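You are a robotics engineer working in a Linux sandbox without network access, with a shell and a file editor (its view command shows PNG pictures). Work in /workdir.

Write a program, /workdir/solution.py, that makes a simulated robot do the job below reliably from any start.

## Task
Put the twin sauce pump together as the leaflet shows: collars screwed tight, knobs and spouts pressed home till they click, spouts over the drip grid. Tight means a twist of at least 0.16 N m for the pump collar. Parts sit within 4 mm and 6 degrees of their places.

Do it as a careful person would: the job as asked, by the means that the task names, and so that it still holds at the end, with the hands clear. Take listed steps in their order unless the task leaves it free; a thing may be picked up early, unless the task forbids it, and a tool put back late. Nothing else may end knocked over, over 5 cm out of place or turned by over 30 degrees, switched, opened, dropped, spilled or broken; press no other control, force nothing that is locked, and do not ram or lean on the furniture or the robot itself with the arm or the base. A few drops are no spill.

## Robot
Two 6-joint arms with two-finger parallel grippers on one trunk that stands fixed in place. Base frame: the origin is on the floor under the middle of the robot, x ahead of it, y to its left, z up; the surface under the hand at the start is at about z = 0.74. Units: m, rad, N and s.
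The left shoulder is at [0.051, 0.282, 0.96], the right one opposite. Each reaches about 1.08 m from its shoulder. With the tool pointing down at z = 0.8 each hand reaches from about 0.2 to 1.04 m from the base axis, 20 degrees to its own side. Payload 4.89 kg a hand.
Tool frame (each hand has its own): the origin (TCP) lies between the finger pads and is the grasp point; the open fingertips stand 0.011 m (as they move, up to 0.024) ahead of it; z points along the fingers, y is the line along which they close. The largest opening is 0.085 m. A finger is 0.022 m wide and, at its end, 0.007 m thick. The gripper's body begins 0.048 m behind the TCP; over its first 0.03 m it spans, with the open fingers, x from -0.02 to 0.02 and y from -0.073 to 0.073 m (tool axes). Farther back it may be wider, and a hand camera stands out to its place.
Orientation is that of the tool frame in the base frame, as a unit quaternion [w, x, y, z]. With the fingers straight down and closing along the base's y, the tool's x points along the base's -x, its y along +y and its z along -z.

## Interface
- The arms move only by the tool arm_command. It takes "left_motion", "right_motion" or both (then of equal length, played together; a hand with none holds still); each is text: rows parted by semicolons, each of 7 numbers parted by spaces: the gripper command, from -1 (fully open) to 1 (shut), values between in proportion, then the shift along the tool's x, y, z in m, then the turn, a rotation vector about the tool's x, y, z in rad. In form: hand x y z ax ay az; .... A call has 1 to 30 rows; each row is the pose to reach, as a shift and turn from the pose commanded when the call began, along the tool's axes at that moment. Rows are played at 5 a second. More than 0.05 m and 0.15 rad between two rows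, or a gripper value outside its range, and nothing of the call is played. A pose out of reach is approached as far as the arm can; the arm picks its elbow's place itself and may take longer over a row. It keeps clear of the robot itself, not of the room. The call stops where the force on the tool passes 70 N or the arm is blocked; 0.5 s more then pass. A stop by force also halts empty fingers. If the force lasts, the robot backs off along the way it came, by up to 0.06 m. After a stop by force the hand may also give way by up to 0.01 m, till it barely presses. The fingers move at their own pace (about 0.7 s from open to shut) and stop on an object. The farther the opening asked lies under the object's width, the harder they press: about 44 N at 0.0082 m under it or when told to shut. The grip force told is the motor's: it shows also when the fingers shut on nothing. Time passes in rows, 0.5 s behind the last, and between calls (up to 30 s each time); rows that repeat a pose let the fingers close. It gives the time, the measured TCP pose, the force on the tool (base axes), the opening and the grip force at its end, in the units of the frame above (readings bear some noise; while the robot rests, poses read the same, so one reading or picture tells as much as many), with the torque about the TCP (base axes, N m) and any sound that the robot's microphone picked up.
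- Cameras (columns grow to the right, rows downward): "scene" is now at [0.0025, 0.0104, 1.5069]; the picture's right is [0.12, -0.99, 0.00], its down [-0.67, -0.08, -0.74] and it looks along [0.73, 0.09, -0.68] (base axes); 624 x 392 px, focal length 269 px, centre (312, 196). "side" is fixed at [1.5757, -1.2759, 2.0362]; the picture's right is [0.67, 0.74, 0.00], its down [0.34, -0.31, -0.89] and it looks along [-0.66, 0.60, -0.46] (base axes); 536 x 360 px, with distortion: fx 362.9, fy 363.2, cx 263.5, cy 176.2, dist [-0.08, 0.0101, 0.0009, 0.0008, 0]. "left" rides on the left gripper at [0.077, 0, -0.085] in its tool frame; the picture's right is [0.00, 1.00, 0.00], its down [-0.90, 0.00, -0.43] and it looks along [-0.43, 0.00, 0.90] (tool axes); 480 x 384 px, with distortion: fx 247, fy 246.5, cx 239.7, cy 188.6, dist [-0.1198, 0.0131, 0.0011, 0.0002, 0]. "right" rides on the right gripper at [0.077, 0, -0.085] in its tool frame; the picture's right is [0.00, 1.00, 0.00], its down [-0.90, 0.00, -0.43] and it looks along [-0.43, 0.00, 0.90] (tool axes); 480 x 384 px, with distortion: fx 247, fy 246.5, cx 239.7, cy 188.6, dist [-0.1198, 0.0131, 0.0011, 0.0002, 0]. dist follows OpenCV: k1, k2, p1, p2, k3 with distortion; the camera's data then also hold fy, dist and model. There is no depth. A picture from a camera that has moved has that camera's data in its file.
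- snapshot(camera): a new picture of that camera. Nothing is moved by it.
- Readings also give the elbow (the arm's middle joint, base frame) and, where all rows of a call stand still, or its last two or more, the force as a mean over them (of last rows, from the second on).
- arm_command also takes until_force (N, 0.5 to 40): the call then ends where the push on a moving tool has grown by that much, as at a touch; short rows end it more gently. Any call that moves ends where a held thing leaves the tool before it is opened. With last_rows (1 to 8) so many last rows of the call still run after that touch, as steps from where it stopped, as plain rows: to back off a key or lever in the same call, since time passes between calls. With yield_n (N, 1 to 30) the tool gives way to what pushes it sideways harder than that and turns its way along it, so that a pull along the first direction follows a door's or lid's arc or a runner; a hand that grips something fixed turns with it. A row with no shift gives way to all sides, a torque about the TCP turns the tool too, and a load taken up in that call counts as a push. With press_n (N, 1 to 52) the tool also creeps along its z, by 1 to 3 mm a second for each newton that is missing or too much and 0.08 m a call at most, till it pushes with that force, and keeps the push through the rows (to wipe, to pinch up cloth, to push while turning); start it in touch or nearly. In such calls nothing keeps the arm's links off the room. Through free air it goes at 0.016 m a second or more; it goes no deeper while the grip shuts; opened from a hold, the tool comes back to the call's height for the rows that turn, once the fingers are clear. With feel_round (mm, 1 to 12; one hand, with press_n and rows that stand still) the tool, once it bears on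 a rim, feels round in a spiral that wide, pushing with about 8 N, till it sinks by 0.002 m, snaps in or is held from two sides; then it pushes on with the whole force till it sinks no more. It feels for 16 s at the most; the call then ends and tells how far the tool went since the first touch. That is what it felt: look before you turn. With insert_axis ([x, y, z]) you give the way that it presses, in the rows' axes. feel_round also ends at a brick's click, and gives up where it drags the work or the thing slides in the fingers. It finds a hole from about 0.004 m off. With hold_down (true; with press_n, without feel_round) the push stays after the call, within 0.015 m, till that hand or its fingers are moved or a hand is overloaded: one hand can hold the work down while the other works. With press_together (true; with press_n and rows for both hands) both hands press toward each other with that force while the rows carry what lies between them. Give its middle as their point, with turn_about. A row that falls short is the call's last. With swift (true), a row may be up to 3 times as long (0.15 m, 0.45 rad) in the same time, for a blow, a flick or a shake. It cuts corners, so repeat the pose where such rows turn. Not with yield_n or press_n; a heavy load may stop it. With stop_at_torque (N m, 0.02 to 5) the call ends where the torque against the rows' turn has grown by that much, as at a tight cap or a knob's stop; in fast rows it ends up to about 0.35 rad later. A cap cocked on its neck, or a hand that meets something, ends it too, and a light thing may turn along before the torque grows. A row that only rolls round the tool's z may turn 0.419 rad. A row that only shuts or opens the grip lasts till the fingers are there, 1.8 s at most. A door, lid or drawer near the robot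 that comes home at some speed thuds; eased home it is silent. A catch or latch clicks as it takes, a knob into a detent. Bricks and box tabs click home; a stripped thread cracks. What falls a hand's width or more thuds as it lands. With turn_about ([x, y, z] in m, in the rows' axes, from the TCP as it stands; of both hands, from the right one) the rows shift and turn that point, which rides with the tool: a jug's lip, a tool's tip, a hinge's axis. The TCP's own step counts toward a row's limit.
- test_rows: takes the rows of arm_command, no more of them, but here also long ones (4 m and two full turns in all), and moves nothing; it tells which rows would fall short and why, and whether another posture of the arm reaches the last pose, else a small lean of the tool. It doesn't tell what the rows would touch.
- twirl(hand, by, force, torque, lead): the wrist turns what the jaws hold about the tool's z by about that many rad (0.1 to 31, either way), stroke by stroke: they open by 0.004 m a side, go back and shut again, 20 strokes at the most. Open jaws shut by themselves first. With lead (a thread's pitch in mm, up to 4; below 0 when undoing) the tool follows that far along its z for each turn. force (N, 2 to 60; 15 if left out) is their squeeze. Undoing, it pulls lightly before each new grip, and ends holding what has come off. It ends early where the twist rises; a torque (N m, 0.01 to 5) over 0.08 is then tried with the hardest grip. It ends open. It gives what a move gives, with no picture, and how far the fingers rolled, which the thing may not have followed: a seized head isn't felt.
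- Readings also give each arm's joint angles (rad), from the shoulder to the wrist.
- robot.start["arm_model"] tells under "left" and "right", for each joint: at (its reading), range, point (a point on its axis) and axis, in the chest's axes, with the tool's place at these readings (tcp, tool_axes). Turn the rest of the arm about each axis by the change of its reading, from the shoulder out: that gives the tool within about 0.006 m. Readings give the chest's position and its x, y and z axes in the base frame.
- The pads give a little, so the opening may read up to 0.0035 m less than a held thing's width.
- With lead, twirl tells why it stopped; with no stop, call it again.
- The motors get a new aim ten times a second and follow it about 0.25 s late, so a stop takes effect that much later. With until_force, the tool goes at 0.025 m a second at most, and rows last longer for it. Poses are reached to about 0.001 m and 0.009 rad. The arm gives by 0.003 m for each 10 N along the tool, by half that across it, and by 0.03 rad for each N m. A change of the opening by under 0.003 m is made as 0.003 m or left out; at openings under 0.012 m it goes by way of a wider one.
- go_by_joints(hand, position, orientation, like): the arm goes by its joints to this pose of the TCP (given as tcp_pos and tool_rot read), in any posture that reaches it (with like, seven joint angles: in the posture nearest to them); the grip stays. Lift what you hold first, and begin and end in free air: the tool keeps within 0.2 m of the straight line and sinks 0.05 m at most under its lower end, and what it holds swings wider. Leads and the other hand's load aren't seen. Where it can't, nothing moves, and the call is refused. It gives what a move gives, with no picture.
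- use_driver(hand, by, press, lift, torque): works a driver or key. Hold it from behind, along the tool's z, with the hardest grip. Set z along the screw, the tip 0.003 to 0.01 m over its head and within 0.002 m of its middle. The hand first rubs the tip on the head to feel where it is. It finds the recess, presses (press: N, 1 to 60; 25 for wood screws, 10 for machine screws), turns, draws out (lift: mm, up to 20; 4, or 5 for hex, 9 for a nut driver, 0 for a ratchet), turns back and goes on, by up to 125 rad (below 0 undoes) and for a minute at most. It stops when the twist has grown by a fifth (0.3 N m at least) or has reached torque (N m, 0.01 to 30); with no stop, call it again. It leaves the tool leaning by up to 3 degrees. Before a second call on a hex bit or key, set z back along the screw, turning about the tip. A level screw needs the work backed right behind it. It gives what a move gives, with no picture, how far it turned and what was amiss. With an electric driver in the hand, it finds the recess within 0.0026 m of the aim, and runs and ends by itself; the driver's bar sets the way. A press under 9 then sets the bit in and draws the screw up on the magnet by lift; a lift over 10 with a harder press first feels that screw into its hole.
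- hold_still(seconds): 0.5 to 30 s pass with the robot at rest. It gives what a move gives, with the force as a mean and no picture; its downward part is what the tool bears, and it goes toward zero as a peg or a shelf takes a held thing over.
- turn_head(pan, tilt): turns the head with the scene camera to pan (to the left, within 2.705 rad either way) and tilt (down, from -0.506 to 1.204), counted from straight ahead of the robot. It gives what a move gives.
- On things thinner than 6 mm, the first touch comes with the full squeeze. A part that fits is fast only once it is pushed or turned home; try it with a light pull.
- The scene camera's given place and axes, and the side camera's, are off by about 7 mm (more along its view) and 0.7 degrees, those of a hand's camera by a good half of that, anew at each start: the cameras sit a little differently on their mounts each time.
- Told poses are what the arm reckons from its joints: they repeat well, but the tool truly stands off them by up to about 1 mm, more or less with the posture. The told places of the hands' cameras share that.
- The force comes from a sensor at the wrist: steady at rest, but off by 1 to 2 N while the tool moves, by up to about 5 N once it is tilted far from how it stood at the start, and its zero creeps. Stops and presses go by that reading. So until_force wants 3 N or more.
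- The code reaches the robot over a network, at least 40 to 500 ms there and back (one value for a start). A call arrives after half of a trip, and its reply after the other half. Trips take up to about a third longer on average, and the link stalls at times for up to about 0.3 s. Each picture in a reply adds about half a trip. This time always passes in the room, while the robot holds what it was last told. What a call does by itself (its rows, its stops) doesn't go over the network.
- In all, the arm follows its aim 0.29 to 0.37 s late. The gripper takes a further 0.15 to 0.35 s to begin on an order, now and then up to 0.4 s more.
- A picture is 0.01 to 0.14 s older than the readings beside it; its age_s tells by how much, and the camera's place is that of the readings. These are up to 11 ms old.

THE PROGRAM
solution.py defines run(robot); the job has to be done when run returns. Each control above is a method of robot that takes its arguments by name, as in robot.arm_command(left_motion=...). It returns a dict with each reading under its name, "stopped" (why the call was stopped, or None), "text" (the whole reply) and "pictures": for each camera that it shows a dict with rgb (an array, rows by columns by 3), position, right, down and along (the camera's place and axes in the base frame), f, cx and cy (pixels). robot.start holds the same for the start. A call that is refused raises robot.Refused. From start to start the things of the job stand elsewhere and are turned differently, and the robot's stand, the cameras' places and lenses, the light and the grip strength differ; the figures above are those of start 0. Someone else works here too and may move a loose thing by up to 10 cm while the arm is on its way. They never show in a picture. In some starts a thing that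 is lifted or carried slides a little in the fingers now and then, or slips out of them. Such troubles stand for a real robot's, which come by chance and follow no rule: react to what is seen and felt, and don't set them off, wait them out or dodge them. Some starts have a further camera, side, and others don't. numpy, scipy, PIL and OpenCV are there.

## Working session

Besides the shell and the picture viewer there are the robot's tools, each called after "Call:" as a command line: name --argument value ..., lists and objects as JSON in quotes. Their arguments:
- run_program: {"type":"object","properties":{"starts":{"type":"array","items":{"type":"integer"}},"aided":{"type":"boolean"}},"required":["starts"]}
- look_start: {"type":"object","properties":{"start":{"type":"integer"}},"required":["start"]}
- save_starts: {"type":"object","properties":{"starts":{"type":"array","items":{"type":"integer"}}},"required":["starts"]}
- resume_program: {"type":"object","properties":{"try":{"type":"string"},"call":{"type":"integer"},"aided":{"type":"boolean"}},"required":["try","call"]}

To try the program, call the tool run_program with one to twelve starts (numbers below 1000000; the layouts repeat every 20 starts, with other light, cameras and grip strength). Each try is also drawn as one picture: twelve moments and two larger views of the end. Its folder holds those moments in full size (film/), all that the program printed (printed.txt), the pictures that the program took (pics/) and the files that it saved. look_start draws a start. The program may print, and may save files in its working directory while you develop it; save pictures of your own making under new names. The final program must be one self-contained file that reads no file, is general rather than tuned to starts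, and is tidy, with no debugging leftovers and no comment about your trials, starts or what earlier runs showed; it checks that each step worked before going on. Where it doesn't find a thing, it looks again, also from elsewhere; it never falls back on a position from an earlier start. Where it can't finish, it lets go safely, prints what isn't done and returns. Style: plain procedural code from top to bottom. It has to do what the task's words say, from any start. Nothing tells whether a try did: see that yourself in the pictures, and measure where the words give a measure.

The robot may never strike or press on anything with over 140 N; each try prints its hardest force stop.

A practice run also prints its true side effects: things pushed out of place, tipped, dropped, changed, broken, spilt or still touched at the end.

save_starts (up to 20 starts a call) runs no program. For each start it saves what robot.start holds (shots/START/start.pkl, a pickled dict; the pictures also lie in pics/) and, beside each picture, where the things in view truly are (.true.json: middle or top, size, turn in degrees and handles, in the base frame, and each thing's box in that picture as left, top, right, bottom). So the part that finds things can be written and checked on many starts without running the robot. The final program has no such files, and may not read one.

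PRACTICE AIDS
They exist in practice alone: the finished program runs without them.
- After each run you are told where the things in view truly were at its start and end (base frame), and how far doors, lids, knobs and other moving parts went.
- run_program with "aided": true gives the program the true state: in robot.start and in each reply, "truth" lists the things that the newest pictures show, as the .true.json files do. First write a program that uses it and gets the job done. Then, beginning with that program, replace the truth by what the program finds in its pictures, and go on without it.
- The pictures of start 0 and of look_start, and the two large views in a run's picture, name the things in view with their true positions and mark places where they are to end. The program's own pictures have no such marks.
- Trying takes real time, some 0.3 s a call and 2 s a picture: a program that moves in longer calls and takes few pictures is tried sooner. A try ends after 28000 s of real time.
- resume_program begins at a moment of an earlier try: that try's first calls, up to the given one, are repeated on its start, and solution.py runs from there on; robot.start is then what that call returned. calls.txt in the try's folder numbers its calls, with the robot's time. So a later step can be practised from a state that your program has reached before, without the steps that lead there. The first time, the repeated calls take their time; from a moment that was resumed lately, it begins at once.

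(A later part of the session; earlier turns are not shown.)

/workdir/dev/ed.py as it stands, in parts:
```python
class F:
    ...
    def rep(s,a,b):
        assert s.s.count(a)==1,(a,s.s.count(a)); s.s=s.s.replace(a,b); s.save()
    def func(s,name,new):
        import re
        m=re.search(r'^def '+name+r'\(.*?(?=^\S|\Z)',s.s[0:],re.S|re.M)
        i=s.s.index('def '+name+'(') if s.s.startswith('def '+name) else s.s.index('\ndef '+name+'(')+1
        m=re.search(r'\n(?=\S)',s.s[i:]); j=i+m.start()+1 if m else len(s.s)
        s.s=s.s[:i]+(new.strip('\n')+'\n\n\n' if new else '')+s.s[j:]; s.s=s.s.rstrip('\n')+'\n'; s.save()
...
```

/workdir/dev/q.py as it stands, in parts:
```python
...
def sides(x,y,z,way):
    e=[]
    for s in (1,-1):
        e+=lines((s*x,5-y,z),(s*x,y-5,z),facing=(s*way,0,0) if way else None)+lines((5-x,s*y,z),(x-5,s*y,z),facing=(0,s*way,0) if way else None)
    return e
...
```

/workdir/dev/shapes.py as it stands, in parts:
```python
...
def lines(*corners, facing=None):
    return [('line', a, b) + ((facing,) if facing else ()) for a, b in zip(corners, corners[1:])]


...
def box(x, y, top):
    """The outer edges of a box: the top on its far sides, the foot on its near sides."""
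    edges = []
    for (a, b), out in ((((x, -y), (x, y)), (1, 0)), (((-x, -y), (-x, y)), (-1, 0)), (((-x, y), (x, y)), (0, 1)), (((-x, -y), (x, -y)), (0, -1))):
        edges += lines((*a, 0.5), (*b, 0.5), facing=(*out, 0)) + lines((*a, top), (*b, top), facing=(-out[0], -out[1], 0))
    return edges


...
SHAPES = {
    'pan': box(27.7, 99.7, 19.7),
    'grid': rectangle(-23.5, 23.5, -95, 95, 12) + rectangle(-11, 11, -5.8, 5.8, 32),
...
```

```bash
cd /workdir; cat dev/fit.py dev/mot.py dev/xdev.py
```

```text
def freedom(shift=(0, 0, 0), twist=(0, 0, 0), axes=np.eye(3), lever=np.zeros(3)):
    """The ways a thing may move in a fit, each scaled by its expected size; turns are about a point 'lever' off it."""
    ways = [np.r_[size * axis, 0, 0, 0] for size, axis in zip(shift, axes.T) if size]
    ways += [size * np.r_[np.cross(lever, axis), axis] for size, axis in zip(twist, axes.T) if size]
    return np.array(ways).reshape(-1, 6)


def refine(views, things, reaches=(5, 3, 2, 1.5, 1.5), with_mount=False):
    """Move the things (and the camera's mount) until their outlines lie on the pictures' edges."""
    camera = views[0]['camera']
    spread = np.array([0.004] * 3 + [0.008] * 3)
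    first = np.cumsum([0] + [len(thing['free']) for thing in things])
    state = np.r_[np.zeros(first[-1]), MOUNT[camera] / spread if with_mount else []]
    for reach in reaches:
        slopes, misses, weights = [np.zeros((0, len(state)))], [np.zeros(0)], [np.zeros(0)]
        for k, thing in enumerate(things):
            hits = [np.zeros(0)]
            for view in thing.get('views', views):
                points, pixels, normals = edge_samples(view, thing['shape'], thing['place'], thing['axes'])
                if len(points) < 4:
                    continue
                offset, weight = find_edges(view, pixels, normals, reach)
                arm = points @ thing['axes'].T
                world = thing['place'] + arm
                across = lambda moved: ((moved - pixels) * normals).sum(1) / 1e-5
                by_shift = np.stack([across(project(view, world + 1e-5 * e)) for e in np.eye(3)], 1)
                slope = np.zeros((len(points), len(state)))
                slope[:, first[k]:first[k + 1]] = np.c_[by_shift, np.cross(arm, by_shift)] @ thing['free'].T
                if with_mount:
                    slope[:, -6:] = np.stack([across(project(view, world, MOUNT[camera] + 1e-5 * e)) for e in np.eye(6)], 1) * spread
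                slopes.append(slope)
                misses.append(offset)
                weights.append(weight)
                hits.append(weight * np.exp(-0.5 * (offset / 0.7) ** 2))
            hits = np.concatenate(hits)
            thing['count'], thing['match'] = len(hits), hits.sum() / max(len(hits), 12)
        slope, miss, weight = np.concatenate(slopes), np.concatenate(misses), np.concatenate(weights)
        step = np.zeros(len(state))
        for width in (1.0, 0.6, 0.4, 0.25, 0.25, 0.25):
            trust = (weight / 0.6) ** 2 / (1 + ((miss - slope @ step) / (width * reach)) ** 2) ** 2
            step = np.linalg.solve(slope.T @ (slope * trust[:, None]) + np.eye(len(state)), slope.T @ (miss * trust) - state)
        state += step
        for k, thing in enumerate(things):
            change = step[first[k]:first[k + 1]] @ thing['free']
            thing['place'], thing['axes'] = thing['place'] + change[:3], turn(change[3:]) @ thing['axes']
        if with_mount:
            MOUNT[camera] = state[-6:] * spread


def edge_field(view, blur):
    """Products of the colour gradients, scaled so that faint and strong edges count much alike."""
    if blur not in view['maps']:
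        image = cv2.GaussianBlur(view['rgb'].astype(np.float32), (0, 0), blur)
        gx, gy = (cv2.Sobel(image, -1, *order, scale=(0.5 + blur / 2) / 8) for order in ((1, 0), (0, 1)))
        xx, xy, yy = (gx * gx).sum(2), (gx * gy).sum(2), (gy * gy).sum(2)
        size = np.sqrt(xx + yy) + 1e-3
        view['maps'][blur] = np.dstack([xx - yy, 2 * xy]) / (size * (size + 12))[..., None]
    return view['maps'][blur]


def colour_map(view, colour):
    """How surely each pixel has this colour, once the picture's colour cast is taken out."""
    if colour not in view['maps']:
        logs = np.log(view['image'] + 8)
        tint, bright = logs[..., ::2] - logs[..., 1:2], view['image'].mean(2)
        for width in (0.3, 0.15, 0.1):
            some = tint[::4, ::4]
            tint = tint - np.median(some[np.linalg.norm(some, axis=2) < width], axis=0)
        red, blue = tint[..., 0], tint[..., 1]
        over = lambda value, low, high: np.clip((value - low) / (high - low), 0, 1).astype(np.float32)
        grey = over(np.hypot(red, blue), 0.35, 0.15)
        view['maps'].update(red=over(red, 0.25, 0.55), yellow=over(-blue, 0.2, 0.4) * over(red, -0.15, 0),
                            green=over(-red, 0.15, 0.3) * over(-blue, 0.05, 0.2), blue=over(blue - red, 0.3, 0.5) * over(blue, 0.05, 0.15),
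                            black=grey * over(bright, 100, 65), white=grey * over(bright, 70, 115), metal=grey * over(bright, 35, 70))
    return view['maps'][colour]


def rate(views, thing, changes, step):
    """Edge and colour agreement of the thing after each of the changes (rows of shift and turn), some 'step' apart."""
    sums, counts = np.zeros((2, len(changes))), np.zeros(2)
    turns = turn(changes[:, 3:]).transpose(0, 2, 1)
    for view in views:
        pitch = step * view['focal'][0] / np.linalg.norm(thing['place'] - view['place'])
        for colour, shape in [(None, thing['shape'])] + thing['paint']:
            points, _, normals = edge_samples(view, shape, thing['place'], thing['axes'])
            if len(points) == 0:
                continue
            every = len(points) // (30 if colour else 90) + 1
            pixels = project(view, thing['place'] + changes[:, None, :3] + points[::every] @ thing['axes'].T @ turns)
            if colour:
                values = sample(colour_map(view, colour), pixels)
            else:
                nx, ny = normals[::every].T
                values = (sample(edge_field(view, np.clip(round(pitch * 1.2) / 2, 1, 3)), pixels) * np.c_[nx * nx - ny * ny, 2 * nx * ny]).sum(2)
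            sums[int(bool(colour))] += (values * sample(view['open'], pixels)).mean(1) * len(points)
            counts[int(bool(colour))] += len(points)
    return sums / np.maximum(counts, [25, 8])[:, None]


def spots(views, thing, ways, most):
    """The best few poses on a grid about the thing's pose; each way is a step (shift and turn) and a count."""
    steps = np.array([step for step, _ in ways])
    grid = np.stack(np.meshgrid(*[np.arange(-count, count + 1) for _, count in ways], indexing='ij'), -1).reshape(-1, len(ways))
    edges, paint = rate(views, thing, grid @ steps, np.linalg.norm(steps[0, :3]))
    scores, found = (edges + 0.1) * (paint + 0.1), []
    while len(found) < most and scores.max() > -1:
        best = scores.argmax()
        change = grid[best] @ steps
        found.append(dict(thing, place=thing['place'] + change[:3], axes=turn(change[3:]) @ thing['axes'], score=scores[best]))
        scores[abs(grid - grid[best]).max(1) <= 1] = -2
    return found


def best_fit(views, guesses):
    """Refine each guess and return the one whose edges and colours agree best with the pictures."""
    for guess in guesses:
        refine(views, [guess], (3, 2, 1.5, 1.5))
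        paint = rate(views, guess, np.zeros((1, 6)), 0)[1, 0] if guess['paint'] else 1
        guess['score'] = guess['match'] * paint
    return max(guesses, key=lambda guess: guess['score'])


def on_table(span, step, swing=0.0, swing_step=0.04):
    count = int(np.ceil(span / step))
    return [(step * np.eye(6)[0], count), (step * np.eye(6)[1], count), (swing_step * np.eye(6)[5], int(np.ceil(swing / swing_step)))]


def locate(views, thing, span, swing=0.0):
    """Search for the thing on its level, up to 'span' from its pose and turned by up to 'swing'."""
    if span <= 0.02:
        return best_fit(views, spots(views, thing, on_table(span, max(span / 8, 0.001), swing, 0.02), 3))
    offsets = 0.044 * np.arange(-np.ceil(span / 0.044 - 0.5), np.ceil(span / 0.044 - 0.5) + 1)
    tiles = [dict(thing, place=thing['place'] + [x, y, 0]) for x in offsets for y in offsets]
    guesses = [spot for tile in tiles for spot in spots(views, tile, on_table(0.02, 0.004, swing, 0.06), 1)]
    guesses.sort(key=lambda guess: -guess['score'])
    return best_fit(views, [spot for guess in guesses[:6] for spot in spots(views, guess, on_table(0.006, 0.0015, min(swing, 0.04), 0.02), 1)])


DOWN = np.diag([-1.0, 1.0, -1.0])
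WIDE = 0.085
STATE = {'opening': {'left': WIDE, 'right': WIDE}, 'aim': {}, 'heard': ''}


def call(control, **arguments):
    reply = STATE['reply'] = getattr(STATE['robot'], control)(**arguments)
    STATE['heard'] += ''.join(line for line in reply['text'].splitlines() if line.startswith('heard'))
    return reply


def look(camera):
    return make_view(STATE['robot'].snapshot(camera=camera)['pictures'][camera], camera, STATE['reply'])


def reading(hand, name):
    return np.array(STATE['reply'][hand + '_' + name])


def where(hand):
    return tool_pose(STATE['reply'], hand)


def aimed(hand):
    """The tool axes last commanded; the measured ones where a stop has made them uncertain."""
    measured = where(hand)[1]
    if hand not in STATE['aim'] or Rot.from_matrix(STATE['aim'][hand].T @ measured).magnitude() > 0.04:
        STATE['aim'][hand] = measured
    return STATE['aim'][hand]


def pointing(yaw=0.0, lean=0.0):
    """Tool axes with the fingers down, turned by yaw and leaning their tips away from the camera."""
    return turn(yaw * UP) @ turn([0, -lean, 0]) @ DOWN


def yaw_of(axes):
    return np.arctan2(-axes[0, 1], axes[1, 1])


def stretch(hand, place, axes):
    """Distance from shoulder to wrist that this tool pose needs; the arm is straight at 0.817 m."""
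    base = np.array(STATE['robot'].start['arm_model'][hand]['point'][0]) + STATE['robot'].start['chest position']
    wrist = place - 0.242 * axes[:, 2] - base
    out = np.sqrt(max(wrist[0] ** 2 + wrist[1] ** 2 - 0.127 ** 2, 1e-6))
    heading = np.arctan2(wrist[1], wrist[0]) + SIDE[hand] * np.arctan2(0.127, out)
    ahead = np.array([np.cos(heading), np.sin(heading), 0])
    link = np.cross(axes[:, 2], np.cross(UP, ahead))
    link /= np.linalg.norm(link)
    return np.hypot(out - 0.1 * link @ ahead, wrist[2] - 0.1 * link[2])


def lean_to_reach(hand, places, yaw, least=0.0, most=1.1):
    """The smallest lean with which the hand reaches all these places, or None."""
    for lean in np.arange(least, most + 0.01, 0.05):
        if all(stretch(hand, place, pointing(yaw, lean)) < 0.806 for place in places):
            return lean
    return None


def play(rows, **options):
    """Play rows of shifts and turns, given per hand in base axes."""
    motions, aims = {}, {}
    for hand, steps in rows.items():
        axes, steps = aimed(hand), np.array(steps, float)
        grip = np.clip(1 - 2 * STATE['opening'][hand] / WIDE, -1, 1)
        local = np.c_[steps[:, :3] @ axes, steps[:, 3:] @ axes]
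        motions[hand + '_motion'] = '; '.join(' '.join(f'{value:.5f}' for value in (grip, *row)) for row in local)
        aims[hand] = turn(steps[-1, 3:]) @ axes
    reply = call('arm_command', **motions, **options)
    for hand, axes in aims.items():
        turned = np.any(np.abs(np.array(rows[hand])[:, 3:]) > 0.01)
        STATE['aim'][hand] = where(hand)[1] if reply['stopped'] and turned else axes
    return reply


def move_hands(goals, stride=0.035, rest=0, **options):
    """Straight moves that start and end softly; goals holds a place and axes (None: as they are) per hand."""
    for _ in range(6):
        ways = {}
        for hand, (place, axes) in goals.items():
            shift = np.zeros(3) if place is None else place - where(hand)[0]
            twist = np.zeros(3) if axes is None else Rot.from_matrix(axes @ aimed(hand).T).as_rotvec()
            ways[hand] = np.r_[shift, twist]
        count = int(np.ceil(max(max(np.linalg.norm(way[:3]) / stride, np.linalg.norm(way[3:]) / 0.13, 1) for way in ways.values())))
        paces = np.ones(count) if count < 3 else np.r_[0.35, 0.7, np.ones(count - 2), 0.7, 0.35]
        shares = np.r_[np.cumsum(paces) / paces.sum(), np.ones(rest)]
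        reply = play({hand: shares[:30, None] * way for hand, way in ways.items()}, **options)
        if len(shares) <= 30 or reply['stopped']:
            break
    return reply


def move(hand, place=None, axes=None, **options):
    return move_hands({hand: (place, axes)}, **options)


def shift(hand, by, stride=0.01, rest=0, **options):
    """Shift the commanded pose, whatever pushes on the tool."""
    count = int(np.clip(np.ceil(np.linalg.norm(by) / stride), 1, 30 - rest))
    shares = np.r_[np.arange(1, count + 1) / count, np.ones(rest)]
    return play({hand: shares[:, None] * np.r_[by, 0, 0, 0]}, **options)


def settle(hand, goal, point=np.zeros(3), within=0.0003):
    """Take out what is left of the arm's error, for a point that rides with the tool."""
    for gain in (1, 0.9, 0.7, 0.6, 0.6):
        here, axes = where(hand)
        miss = goal - here - axes @ point
        if np.linalg.norm(miss * [1, 1, 0.4]) < within:
            break
        shift(hand, gain * miss)


def set_jaws(hand, opening):
    STATE['opening'][hand] = opening
    play({hand: np.zeros((2, 6))})
    return float(reading(hand, 'opening'))


def travel(hand, place, axes, height):
    """Go to the pose by way of this height, coming nearer to the robot where the arm is too short for it."""
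    for corner, facing in ((where(hand)[0], aimed(hand)), (place, axes)):
        corner = np.r_[corner[:2], max(height, corner[2])]
        for _ in range(30):
            corner[0] -= 0.01 * (stretch(hand, corner, facing) > 0.806)
        if min(np.linalg.norm(corner - where(hand)[0]), np.linalg.norm(corner - place)) > 0.003 and move(hand, corner, facing)['stopped']:
            return False
    return not move(hand, place, axes)['stopped']


def feel_down(hand, by, stride=0.004):
    """Lower the tool gently; tells whether it has touched something."""
    return bool(shift(hand, -by * UP, stride=stride, until_force=5)['stopped'])


def press(hand, force, **options):
    """Push straight down with this force."""
    axes = aimed(hand)
    lean = {'insert_axis': (-UP @ axes).tolist()} if axes[2, 2] > -0.999 else {}
    return play({hand: np.zeros((6, 6))}, press_n=force, **lean, **options)


# ---- dev logging
import pickle, re, time, traceback, os
N = [0]; CALLS = [0]; LOG = open('log.txt', 'w'); TRUTH = [None]
def log(*a): print(*a, file=LOG, flush=True)
def rv(R): return np.round(np.degrees(Rot.from_matrix(R).as_rotvec()), 1)
def mm(p): return np.round(np.asarray(p) / MM, 1)
def look(camera):
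    reply = STATE['robot'].snapshot(camera=camera)
    N[0] += 1; CALLS[0] += 1
    pic = dict(reply['pictures'][camera])
    pic['rgb'] = cv2.imencode('.png', pic['rgb'])[1]
    pickle.dump(dict(pic=pic, cam=camera, mount={k: v.copy() for k, v in MOUNT.items()}, truth=reply.get('truth'), world=WORLD, r={k: v for k, v in STATE['reply'].items() if k not in ('pictures', 'truth')}), open(f'v{N[0]:03d}.pkl', 'wb'))
    TRUTH[0] = reply.get('truth')
    log(f'   look v{N[0]:03d}', camera, 'call', CALLS[0])
    return make_view(reply['pictures'][camera], camera, STATE['reply'])
def truth_near(name, place):
    c = [t for t in TRUTH[0] or [] if name in t['name'].split()]
    if not c: return ''
    t = min(c, key=lambda t: np.linalg.norm(np.array(t['centre']) - place))
    return f"| true {t['centre']} yaw {t['yaw']} tilt {t['tilt']} z {t['foot_top_z']}"
_call = call
def call(control, **a):
    r = _call(control, **a); CALLS[0] += 1
    extra = [l for l in r['text'].split('\n') if not re.match(r'(time_s|left|right|chest|head|stopped)', l)]
    hands = [h for h in SIDE if h + '_motion' in a or a.get('hand') == h]
    opts = {k: v for k, v in a.items() if 'motion' not in k}
    if r['stopped'] or extra or opts:
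        for h in hands:
            log('    ', CALLS[0], h, opts, mm(r[h + '_tcp_pos']), 'F', r[h + '_force'], 'o', r[h + '_opening'], 'g', r[h + '_finger_force'], (r['stopped'] or '')[:110], extra or '')
    return r
def wrap(name, after=None, before=None):
    f = globals()[name]
    def g(*a, **k):
        if before: before(*a, **k)
        out = f(*a, **k)
        if after: after(out, *a, **k)
        return out
    globals()[name] = g
def desc(t): return f"{mm(t['place'])} {rv(t['axes'])} s {t.get('score', 0):.2f} m {t['match']:.2f} n {t['count']}"
wrap('locate', lambda t, views, thing, span, *a: None if QUIET[0] else log('    locate', t.get('name', 'station' if len(t['shape']) > 6 else 'tray'), span, desc(t), truth_near(t.get('name', 'station'), t['place'])))
QUIET = [0]
wrap('calibrate', lambda ok, hand, v: (QUIET.__setitem__(0, 0), log('mount', hand, ok, mm(MOUNT[hand]))), lambda *a: QUIET.__setitem__(0, 1))
def save_state(hand, name):
    log('STEP', hand, name, 'call', CALLS[0], 't', STATE['reply']['time_s'])
    pickle.dump(dict(world=WORLD, mount=MOUNT, state={k: STATE[k] for k in ('opening', 'aim', 'heard')}, calls=CALLS[0]), open(f'state_{hand}_{name}.pk', 'wb'))
wrap('fit_part', None, save_state)
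wrap('push_station_back', None, lambda home: save_state('push', 'back'))
wrap('take', lambda held, hand, name: log('  take', None if held is None else (mm(held['place']), reading(hand, 'opening'), reading(hand, 'finger_force'), rv(aimed(hand) @ DOWN))))
def _cg(seen, hand, view, held):
    p = in_hand(hand, held); A = where(hand)[1]
    log('  grip', mm((seen['place'] - p['place']) @ A), rv(A.T @ seen['axes'] @ p['axes'].T @ A), f"s {seen['score']:.2f} n {seen['count']}", 'reck', mm(p['place']), truth_near(held['name'], p['place']))
wrap('check_grip', _cg)
wrap('foot_height', lambda z, hand, held: log('      foot', mm((in_hand(hand, held)['place'] - WORLD['station'][hand]['place']) @ WORLD['station'][hand]['axes'])) if LAST.get('c') != CALLS[0] and not LAST.update(c=CALLS[0]) else None)
LAST = {}
wrap('check_seat', lambda t, hand, name: log('  seat', mm((t['place'] - seat(hand, name, SEATS[name][3]))), rv(t['axes'] @ WORLD['station'][hand]['axes'].T), f"s {t['score']:.2f} n {t['count']}", truth_near(name, t['place'])))
wrap('working_place', lambda p: log('goal', mm(p)))
wrap('search_part', None, lambda hand, name: (log('  SEARCH', hand, name), print('search', hand, name)))
_run = run
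def run(robot):
    try:
        _run(robot)
    except Exception:
        traceback.print_exc(file=LOG); print(traceback.format_exc()[-600:])
    log('END', CALLS[0], STATE['reply']['time_s'])
```

```bash
cd /workdir; cat dev/dbg.py dev/pf.py dev/sm.py dev/lg.sh; ls runs | tail -30; ls pics; cat mk.sh
```

```text
import sys,pickle,glob,time
from PIL import Image
for f in ('vis','shapes','fit','mot','task'): exec(open(f'/workdir/dev/{f}.py').read())
def lv(n,d,usemount=True):
    if isinstance(d,int): d=glob.glob(f'/workdir/runs/{d:03d}_*')[0]
    if isinstance(n,int): n=f'v{n:03d}'
    D=pickle.load(open(f'{d}/{n}.pkl','rb'))
    if D['pic']['rgb'].ndim<3: D['pic']['rgb']=cv2.imdecode(D['pic']['rgb'],1)
    v=make_view(D['pic'],D.get('cam','left'),D['r']); v['D']=D
    if usemount and 'mount' in D: MOUNT.update(D['mount'])
    return v
def show(tag, t):
    print(tag, np.round(t['place'] / MM, 1), np.round(np.degrees(Rot.from_matrix(t['axes']).as_rotvec()), 2), 'match', round(t['match'], 2), t['count'])
def overlay(v,items,size=400,pad=12,full=False):
    items=[(t['shape'],t['place'],t['axes']) if isinstance(t,dict) else t for t in items]
    px=np.concatenate([edge_samples(v,*it)[1] for it in items]+[np.zeros((0,2))])
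    if full or len(px)==0: c=np.array([240,192]); half=240
    else: c=(px.min(0)+px.max(0))/2; half=(px.max(0)-px.min(0)).max()/2+pad
    s=size/(2*half); M=np.array([[-s,0,size/2+s*c[0]],[0,-s,size/2+s*c[1]]])
    im=cv2.warpAffine(v['rgb'],M,(size,size),flags=cv2.INTER_CUBIC)
    for p in px@M[:,:2].T+M[:,2]: cv2.circle(im,(int(p[0]*8),int(p[1]*8)),7,(0,255,0),-1,cv2.LINE_AA,3)
    return im[size//10:-size//10] if full else im
def grid(ims,cols,name='a'):
    ims=list(ims)
    while len(ims)%cols: ims.append(ims[0]*0)
    Image.fromarray(np.vstack([np.hstack(ims[i:i+cols]) for i in range(0,len(ims),cols)])).save(f'/workdir/pics/{name}.png')
def plane(v,o,a,b,na,nb,res=0.2,tick=10):
    A,B=np.meshgrid(np.arange(*na,res),np.arange(nb[1],nb[0],-res)); P=np.array(o)+MM*(A[...,None]*a+B[...,None]*b)
    im=np.ascontiguousarray(cv2.remap(v['rgb'],project(v,P).astype(np.float32),None,cv2.INTER_CUBIC))
    for t in np.arange(np.ceil(na[0]/tick),na[1]/tick)*tick:
        X=int((t-na[0])/res); im[:,X]=im[:,X]*0.7+[0,76,0]; cv2.putText(im,f'{t:.0f}',(X+2,12),0,0.35,(255,255,0))
    for t in np.arange(np.ceil(nb[0]/tick),nb[1]/tick)*tick:
        Y=min(int((nb[1]-t)/res),len(im)-1); im[Y]=im[Y]*0.7+[0,76,0]; cv2.putText(im,f'{t:.0f}',(2,Y-2),0,0.35,(255,255,0))
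    return im
def pack(ims,W=1600,name='a'):
    x=y=h=0; out=np.zeros((3000,W,3),np.uint8)
    for im in ims:
        if x+im.shape[1]>W: x=0;y+=h+4;h=0
        out[y:y+im.shape[0],x:x+im.shape[1]]=im; x+=im.shape[1]+4; h=max(h,im.shape[0])
    Image.fromarray(out[:y+h]).save(f'/workdir/pics/{name}.png')
DS=[f'/workdir/runs/015_start{s}' for s in (0,2,3,7,10,13,16,17,25,34)]
def up(v,s=1):
    im=np.ascontiguousarray(v['rgb'][::-1,::-1])
    return im if s==1 else cv2.resize(im,None,fx=s,fy=s,interpolation=cv2.INTER_AREA)
OFF = dict(pan=(-225, 0), grid=(-225, 0), cylinder=(0, 85), ball=(-160, 0), spring=(-80, 85), plunger=(0, 0), collar=(-80, 0), ring=(-160, 85), knob=(-102.5, -85), sign=(-160, -85), spout=(10, -85))
def true_parts(d,hand):
    T=pickle.load(open(d+'/truth0.pk','rb')); sg=1 if hand=='left' else -1
    ts=[t for t in T if t['name'].split()[-1] in OFF and t['centre'][1]*sg>0.1]
    A=np.array([OFF[t['name'].split()[-1]] for t in ts])*MM; B=np.array([t['centre'][:2] for t in ts])
    a,b=(A-A.mean(0))@[1,1j],(B-B.mean(0))@[1,1j]; R=turn(UP*np.angle((b*a.conj()).sum()))
    return {n:(np.r_[B.mean(0),0.744]+R@np.r_[np.array(o)*MM-A.mean(0),0],R) for n,o in OFF.items() if n!=('grid' if sg>0 else 'pan')}
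def true_station(d):
    t=[t for t in pickle.load(open(d+'/truth0.pk','rb')) if 'station' in t['name']][0]
    return np.r_[t['centre'][:2],0.74],turn(UP*np.radians(t['yaw']+90))
import os
REF=pickle.load(open('/workdir/dev/ref.pk','rb')) if os.path.exists('/workdir/dev/ref.pk') else {}
def dv(n,d):
    v=lv(n,d,False); MOUNT[v['camera']]=REF[d,v['camera']].copy(); return v
exec(open('dbg.py').read())
import re
def steps(d):
    out={}; cur=('pre','pre')
    for l in open(d+'/log.txt'):
        if l.startswith('STEP'): cur=tuple(l.split()[1:3])
        if 'look v' in l: out.setdefault(cur,[]).append(int(l.split()[1][1:]))
    return out
def tr(v,name,near):
    c=[t for t in v['D']['truth'] or [] if name in t['name'].split()]
    if not c: return None
    t=min(c,key=lambda t:np.linalg.norm(np.array(t['centre'][:2])-near[:2]))
    return t
def parfit(items,shape,D,reaches=(3,2,1.5,1.5),prior=0.05):
    """items: (view,mount,place,axes); shape(D)->shape"""
    keys=list(D); x=np.array([D[k] for k in keys],float); x0=x.copy()
    for reach in reaches:
        J=[];R=[];W=[]
        for v,m,p,A in items:
            MOUNT[v['camera']]=m; eye=(camera_pose(v)[0]-p)@A
            pts,tg=outline(shape(dict(zip(keys,x))),eye); w=p+pts@A.T; px=project(v,w); al=project(v,w+MM*tg@A.T)-px; al/=np.linalg.norm(al,axis=1,keepdims=True)
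            nr=np.c_[al[:,1],-al[:,0]]; s=in_sight(v,w)
            if s.sum()<4: continue
            cols=[]
            for k in range(len(x)):
                q=outline(shape(dict(zip(keys,x+1e-4*np.eye(len(x))[k]))),eye)[0]
                cols.append(((project(v,p+q@A.T)-px)*nr).sum(1)/1e-4 if len(q)==len(pts) else 0*s)
            o,wt=find_edges(v,px[s],nr[s],reach); J.append(np.array(cols).T[s]); R.append(o); W.append(wt)
        J,R,W=map(np.concatenate,(J,R,W)); st=np.zeros(len(x))
        for wd in (1,.6,.4,.3,.3):
            t=W**2/(1+((R-J@st)/(wd*reach))**2)**2
            st=np.linalg.solve(J.T@(J*t[:,None])+prior*len(items)*np.eye(len(x)),J.T@(R*t)-prior*len(items)*(x-x0))
        x+=st
        print({k:round(float(a),2) for k,a in zip(keys,x)},'match',round((W*np.exp(-.5*(R/.7)**2)).mean(),3))
    return dict(zip(keys,x))
import sys,re,glob
# compact per-step summary
for d in sorted(sum([glob.glob('/workdir/runs/'+a+'*') for a in sys.argv[1:]],[])):
    print('==',d.split('/')[-1]); line=''
    for l in open(d+'/log.txt'):
        l=re.sub(r'\s+',' ',l).replace('[ ','[').replace(' ]',']')
        if l.startswith('STEP'): print(line); line=l.split()[1][0].upper()+' '+l.split()[2][:6].ljust(6)
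        elif l.startswith(' grip'): line+=' G'+re.match(r' grip (.*?) n',l).group(1)
        elif l.startswith(' foot'): line+=' f'+l[6:].strip()
        elif l.startswith(' seat'): line+=' S'+re.match(r' seat (.*?) n',l).group(1)
        elif 'SEARCH' in l: line+=' SEARCH'
        elif 'feel_round' in l: line+=' FEEL'
        elif 'rolled' in l: line+=' rolled '+re.search(r'rolled: (\S+?)\'',l).group(1)
        if 'heard' in l: line+=' '+re.search(r'heard: (.*?)\'',l).group(1)+''.join('@'+x for x in re.findall(r"press_n': (\d+)",l))
        if l.startswith(' locate station 0.004'): line+=' st'+re.search(r' s (\S+)',l).group(1)
    print(line)
# usage: lg.sh run_dir from-pattern to-pattern
sed -n "/$2/,/$3/p" /workdir/runs/$1/log.txt | grep -v "look v" | sed -e "s/stopped in row.*//" -e "s/{'until_force': \([0-9]\)}/uf\1/" -e "s/'insert_axis': \[[^]]*\]//" | cut -c1-${W:-200}
003_start0
004_start12
005_start12
006_start12
007_start12
008_start12
009_start12
010_start12
011_start12
012_start12
013_start12
014_start12
015_start0
015_start10
015_start13
015_start16
015_start17
015_start2
015_start25
015_start3
015_start34
015_start7
016_start0
017_start0
018_start0
018_start1
018_start4
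018_start5
a.png
b.png
c.png
cd /workdir/dev; cat vis.py shapes.py fit.py mot.py task.py "$@" > ../solution.py
```

View /workdir/start0/pics/000_scene.png

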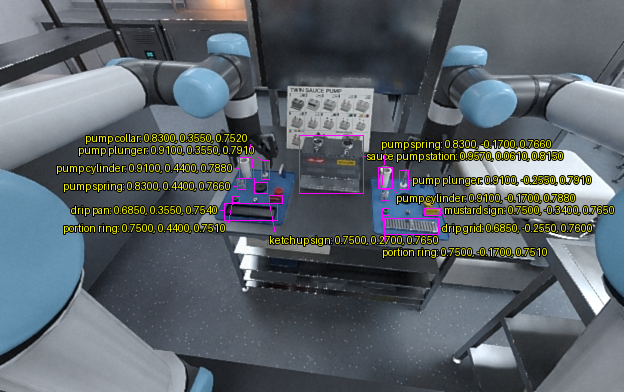

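```bash
cd /workdir/dev; cat ed.py; python3 - <<'E'
from ed import F
t=F('shapes.py')
t.func('box','''def sides(x, y, z, way=0):
    """The four sides of a level rectangle with round corners: all, those facing the eye (way 1) or the others (-1)."""
    edges = []
    for sign in (1, -1):
        edges += lines((sign * x, 5 - y, z), (sign * x, y - 5, z), facing=way and (way * sign, 0, 0))
        edges += lines((5 - x, sign * y, z), (x - 5, sign * y, z), facing=way and (0, way * sign, 0))
    return edges
''')
t.rep("'pan': box(27.7, 99.7, 19.7),","'pan': sides(27, 98.9, 19) + sides(25.7, 96.7, 4.8, -1) + sides(26.6, 98.6, 1.5, 1),")
E
sed -n 15,30p shapes.py; grep -n "'pan'" shapes.py; cd ..; sh mk.sh xdev.py
```

```text
class F:
    def __init__(s,n): s.n=n; s.s=open('/workdir/dev/'+n).read()
    def rep(s,a,b):
        assert s.s.count(a)==1,(a,s.s.count(a)); s.s=s.s.replace(a,b); s.save()
    def func(s,name,new):
        import re
        m=re.search(r'^def '+name+r'\(.*?(?=^\S|\Z)',s.s[0:],re.S|re.M)
        i=s.s.index('def '+name+'(') if s.s.startswith('def '+name) else s.s.index('\ndef '+name+'(')+1
        m=re.search(r'\n(?=\S)',s.s[i:]); j=i+m.start()+1 if m else len(s.s)
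        s.s=s.s[:i]+(new.strip('\n')+'\n\n\n' if new else '')+s.s[j:]; s.s=s.s.rstrip('\n')+'\n'; s.save()
    def save(s): open('/workdir/dev/'+s.n,'w').write(s.s)
def rectangle(x0, x1, y0, y1, z):
    return lines((x0, y0, z), (x1, y0, z), (x1, y1, z), (x0, y1, z), (x0, y0, z))


def sides(x, y, z, way=0):
    """The four sides of a level rectangle with round corners: all, those facing the eye (way 1) or the others (-1)."""
    edges = []
    for sign in (1, -1):
        edges += lines((sign * x, 5 - y, z), (sign * x, y - 5, z), facing=way and (way * sign, 0, 0))
        edges += lines((5 - x, sign * y, z), (x - 5, sign * y, z), facing=way and (0, way * sign, 0))
    return edges


def pipe(radius, *corners):
    return [('tube', a, b, radius) for a, b in zip(corners, corners[1:])]

34:    'pan': sides(27, 98.9, 19) + sides(25.7, 96.7, 4.8, -1) + sides(26.6, 98.6, 1.5, 1),
48:    'pan': ('black', rectangle(-18, 18, -88, 88, 18)),
```

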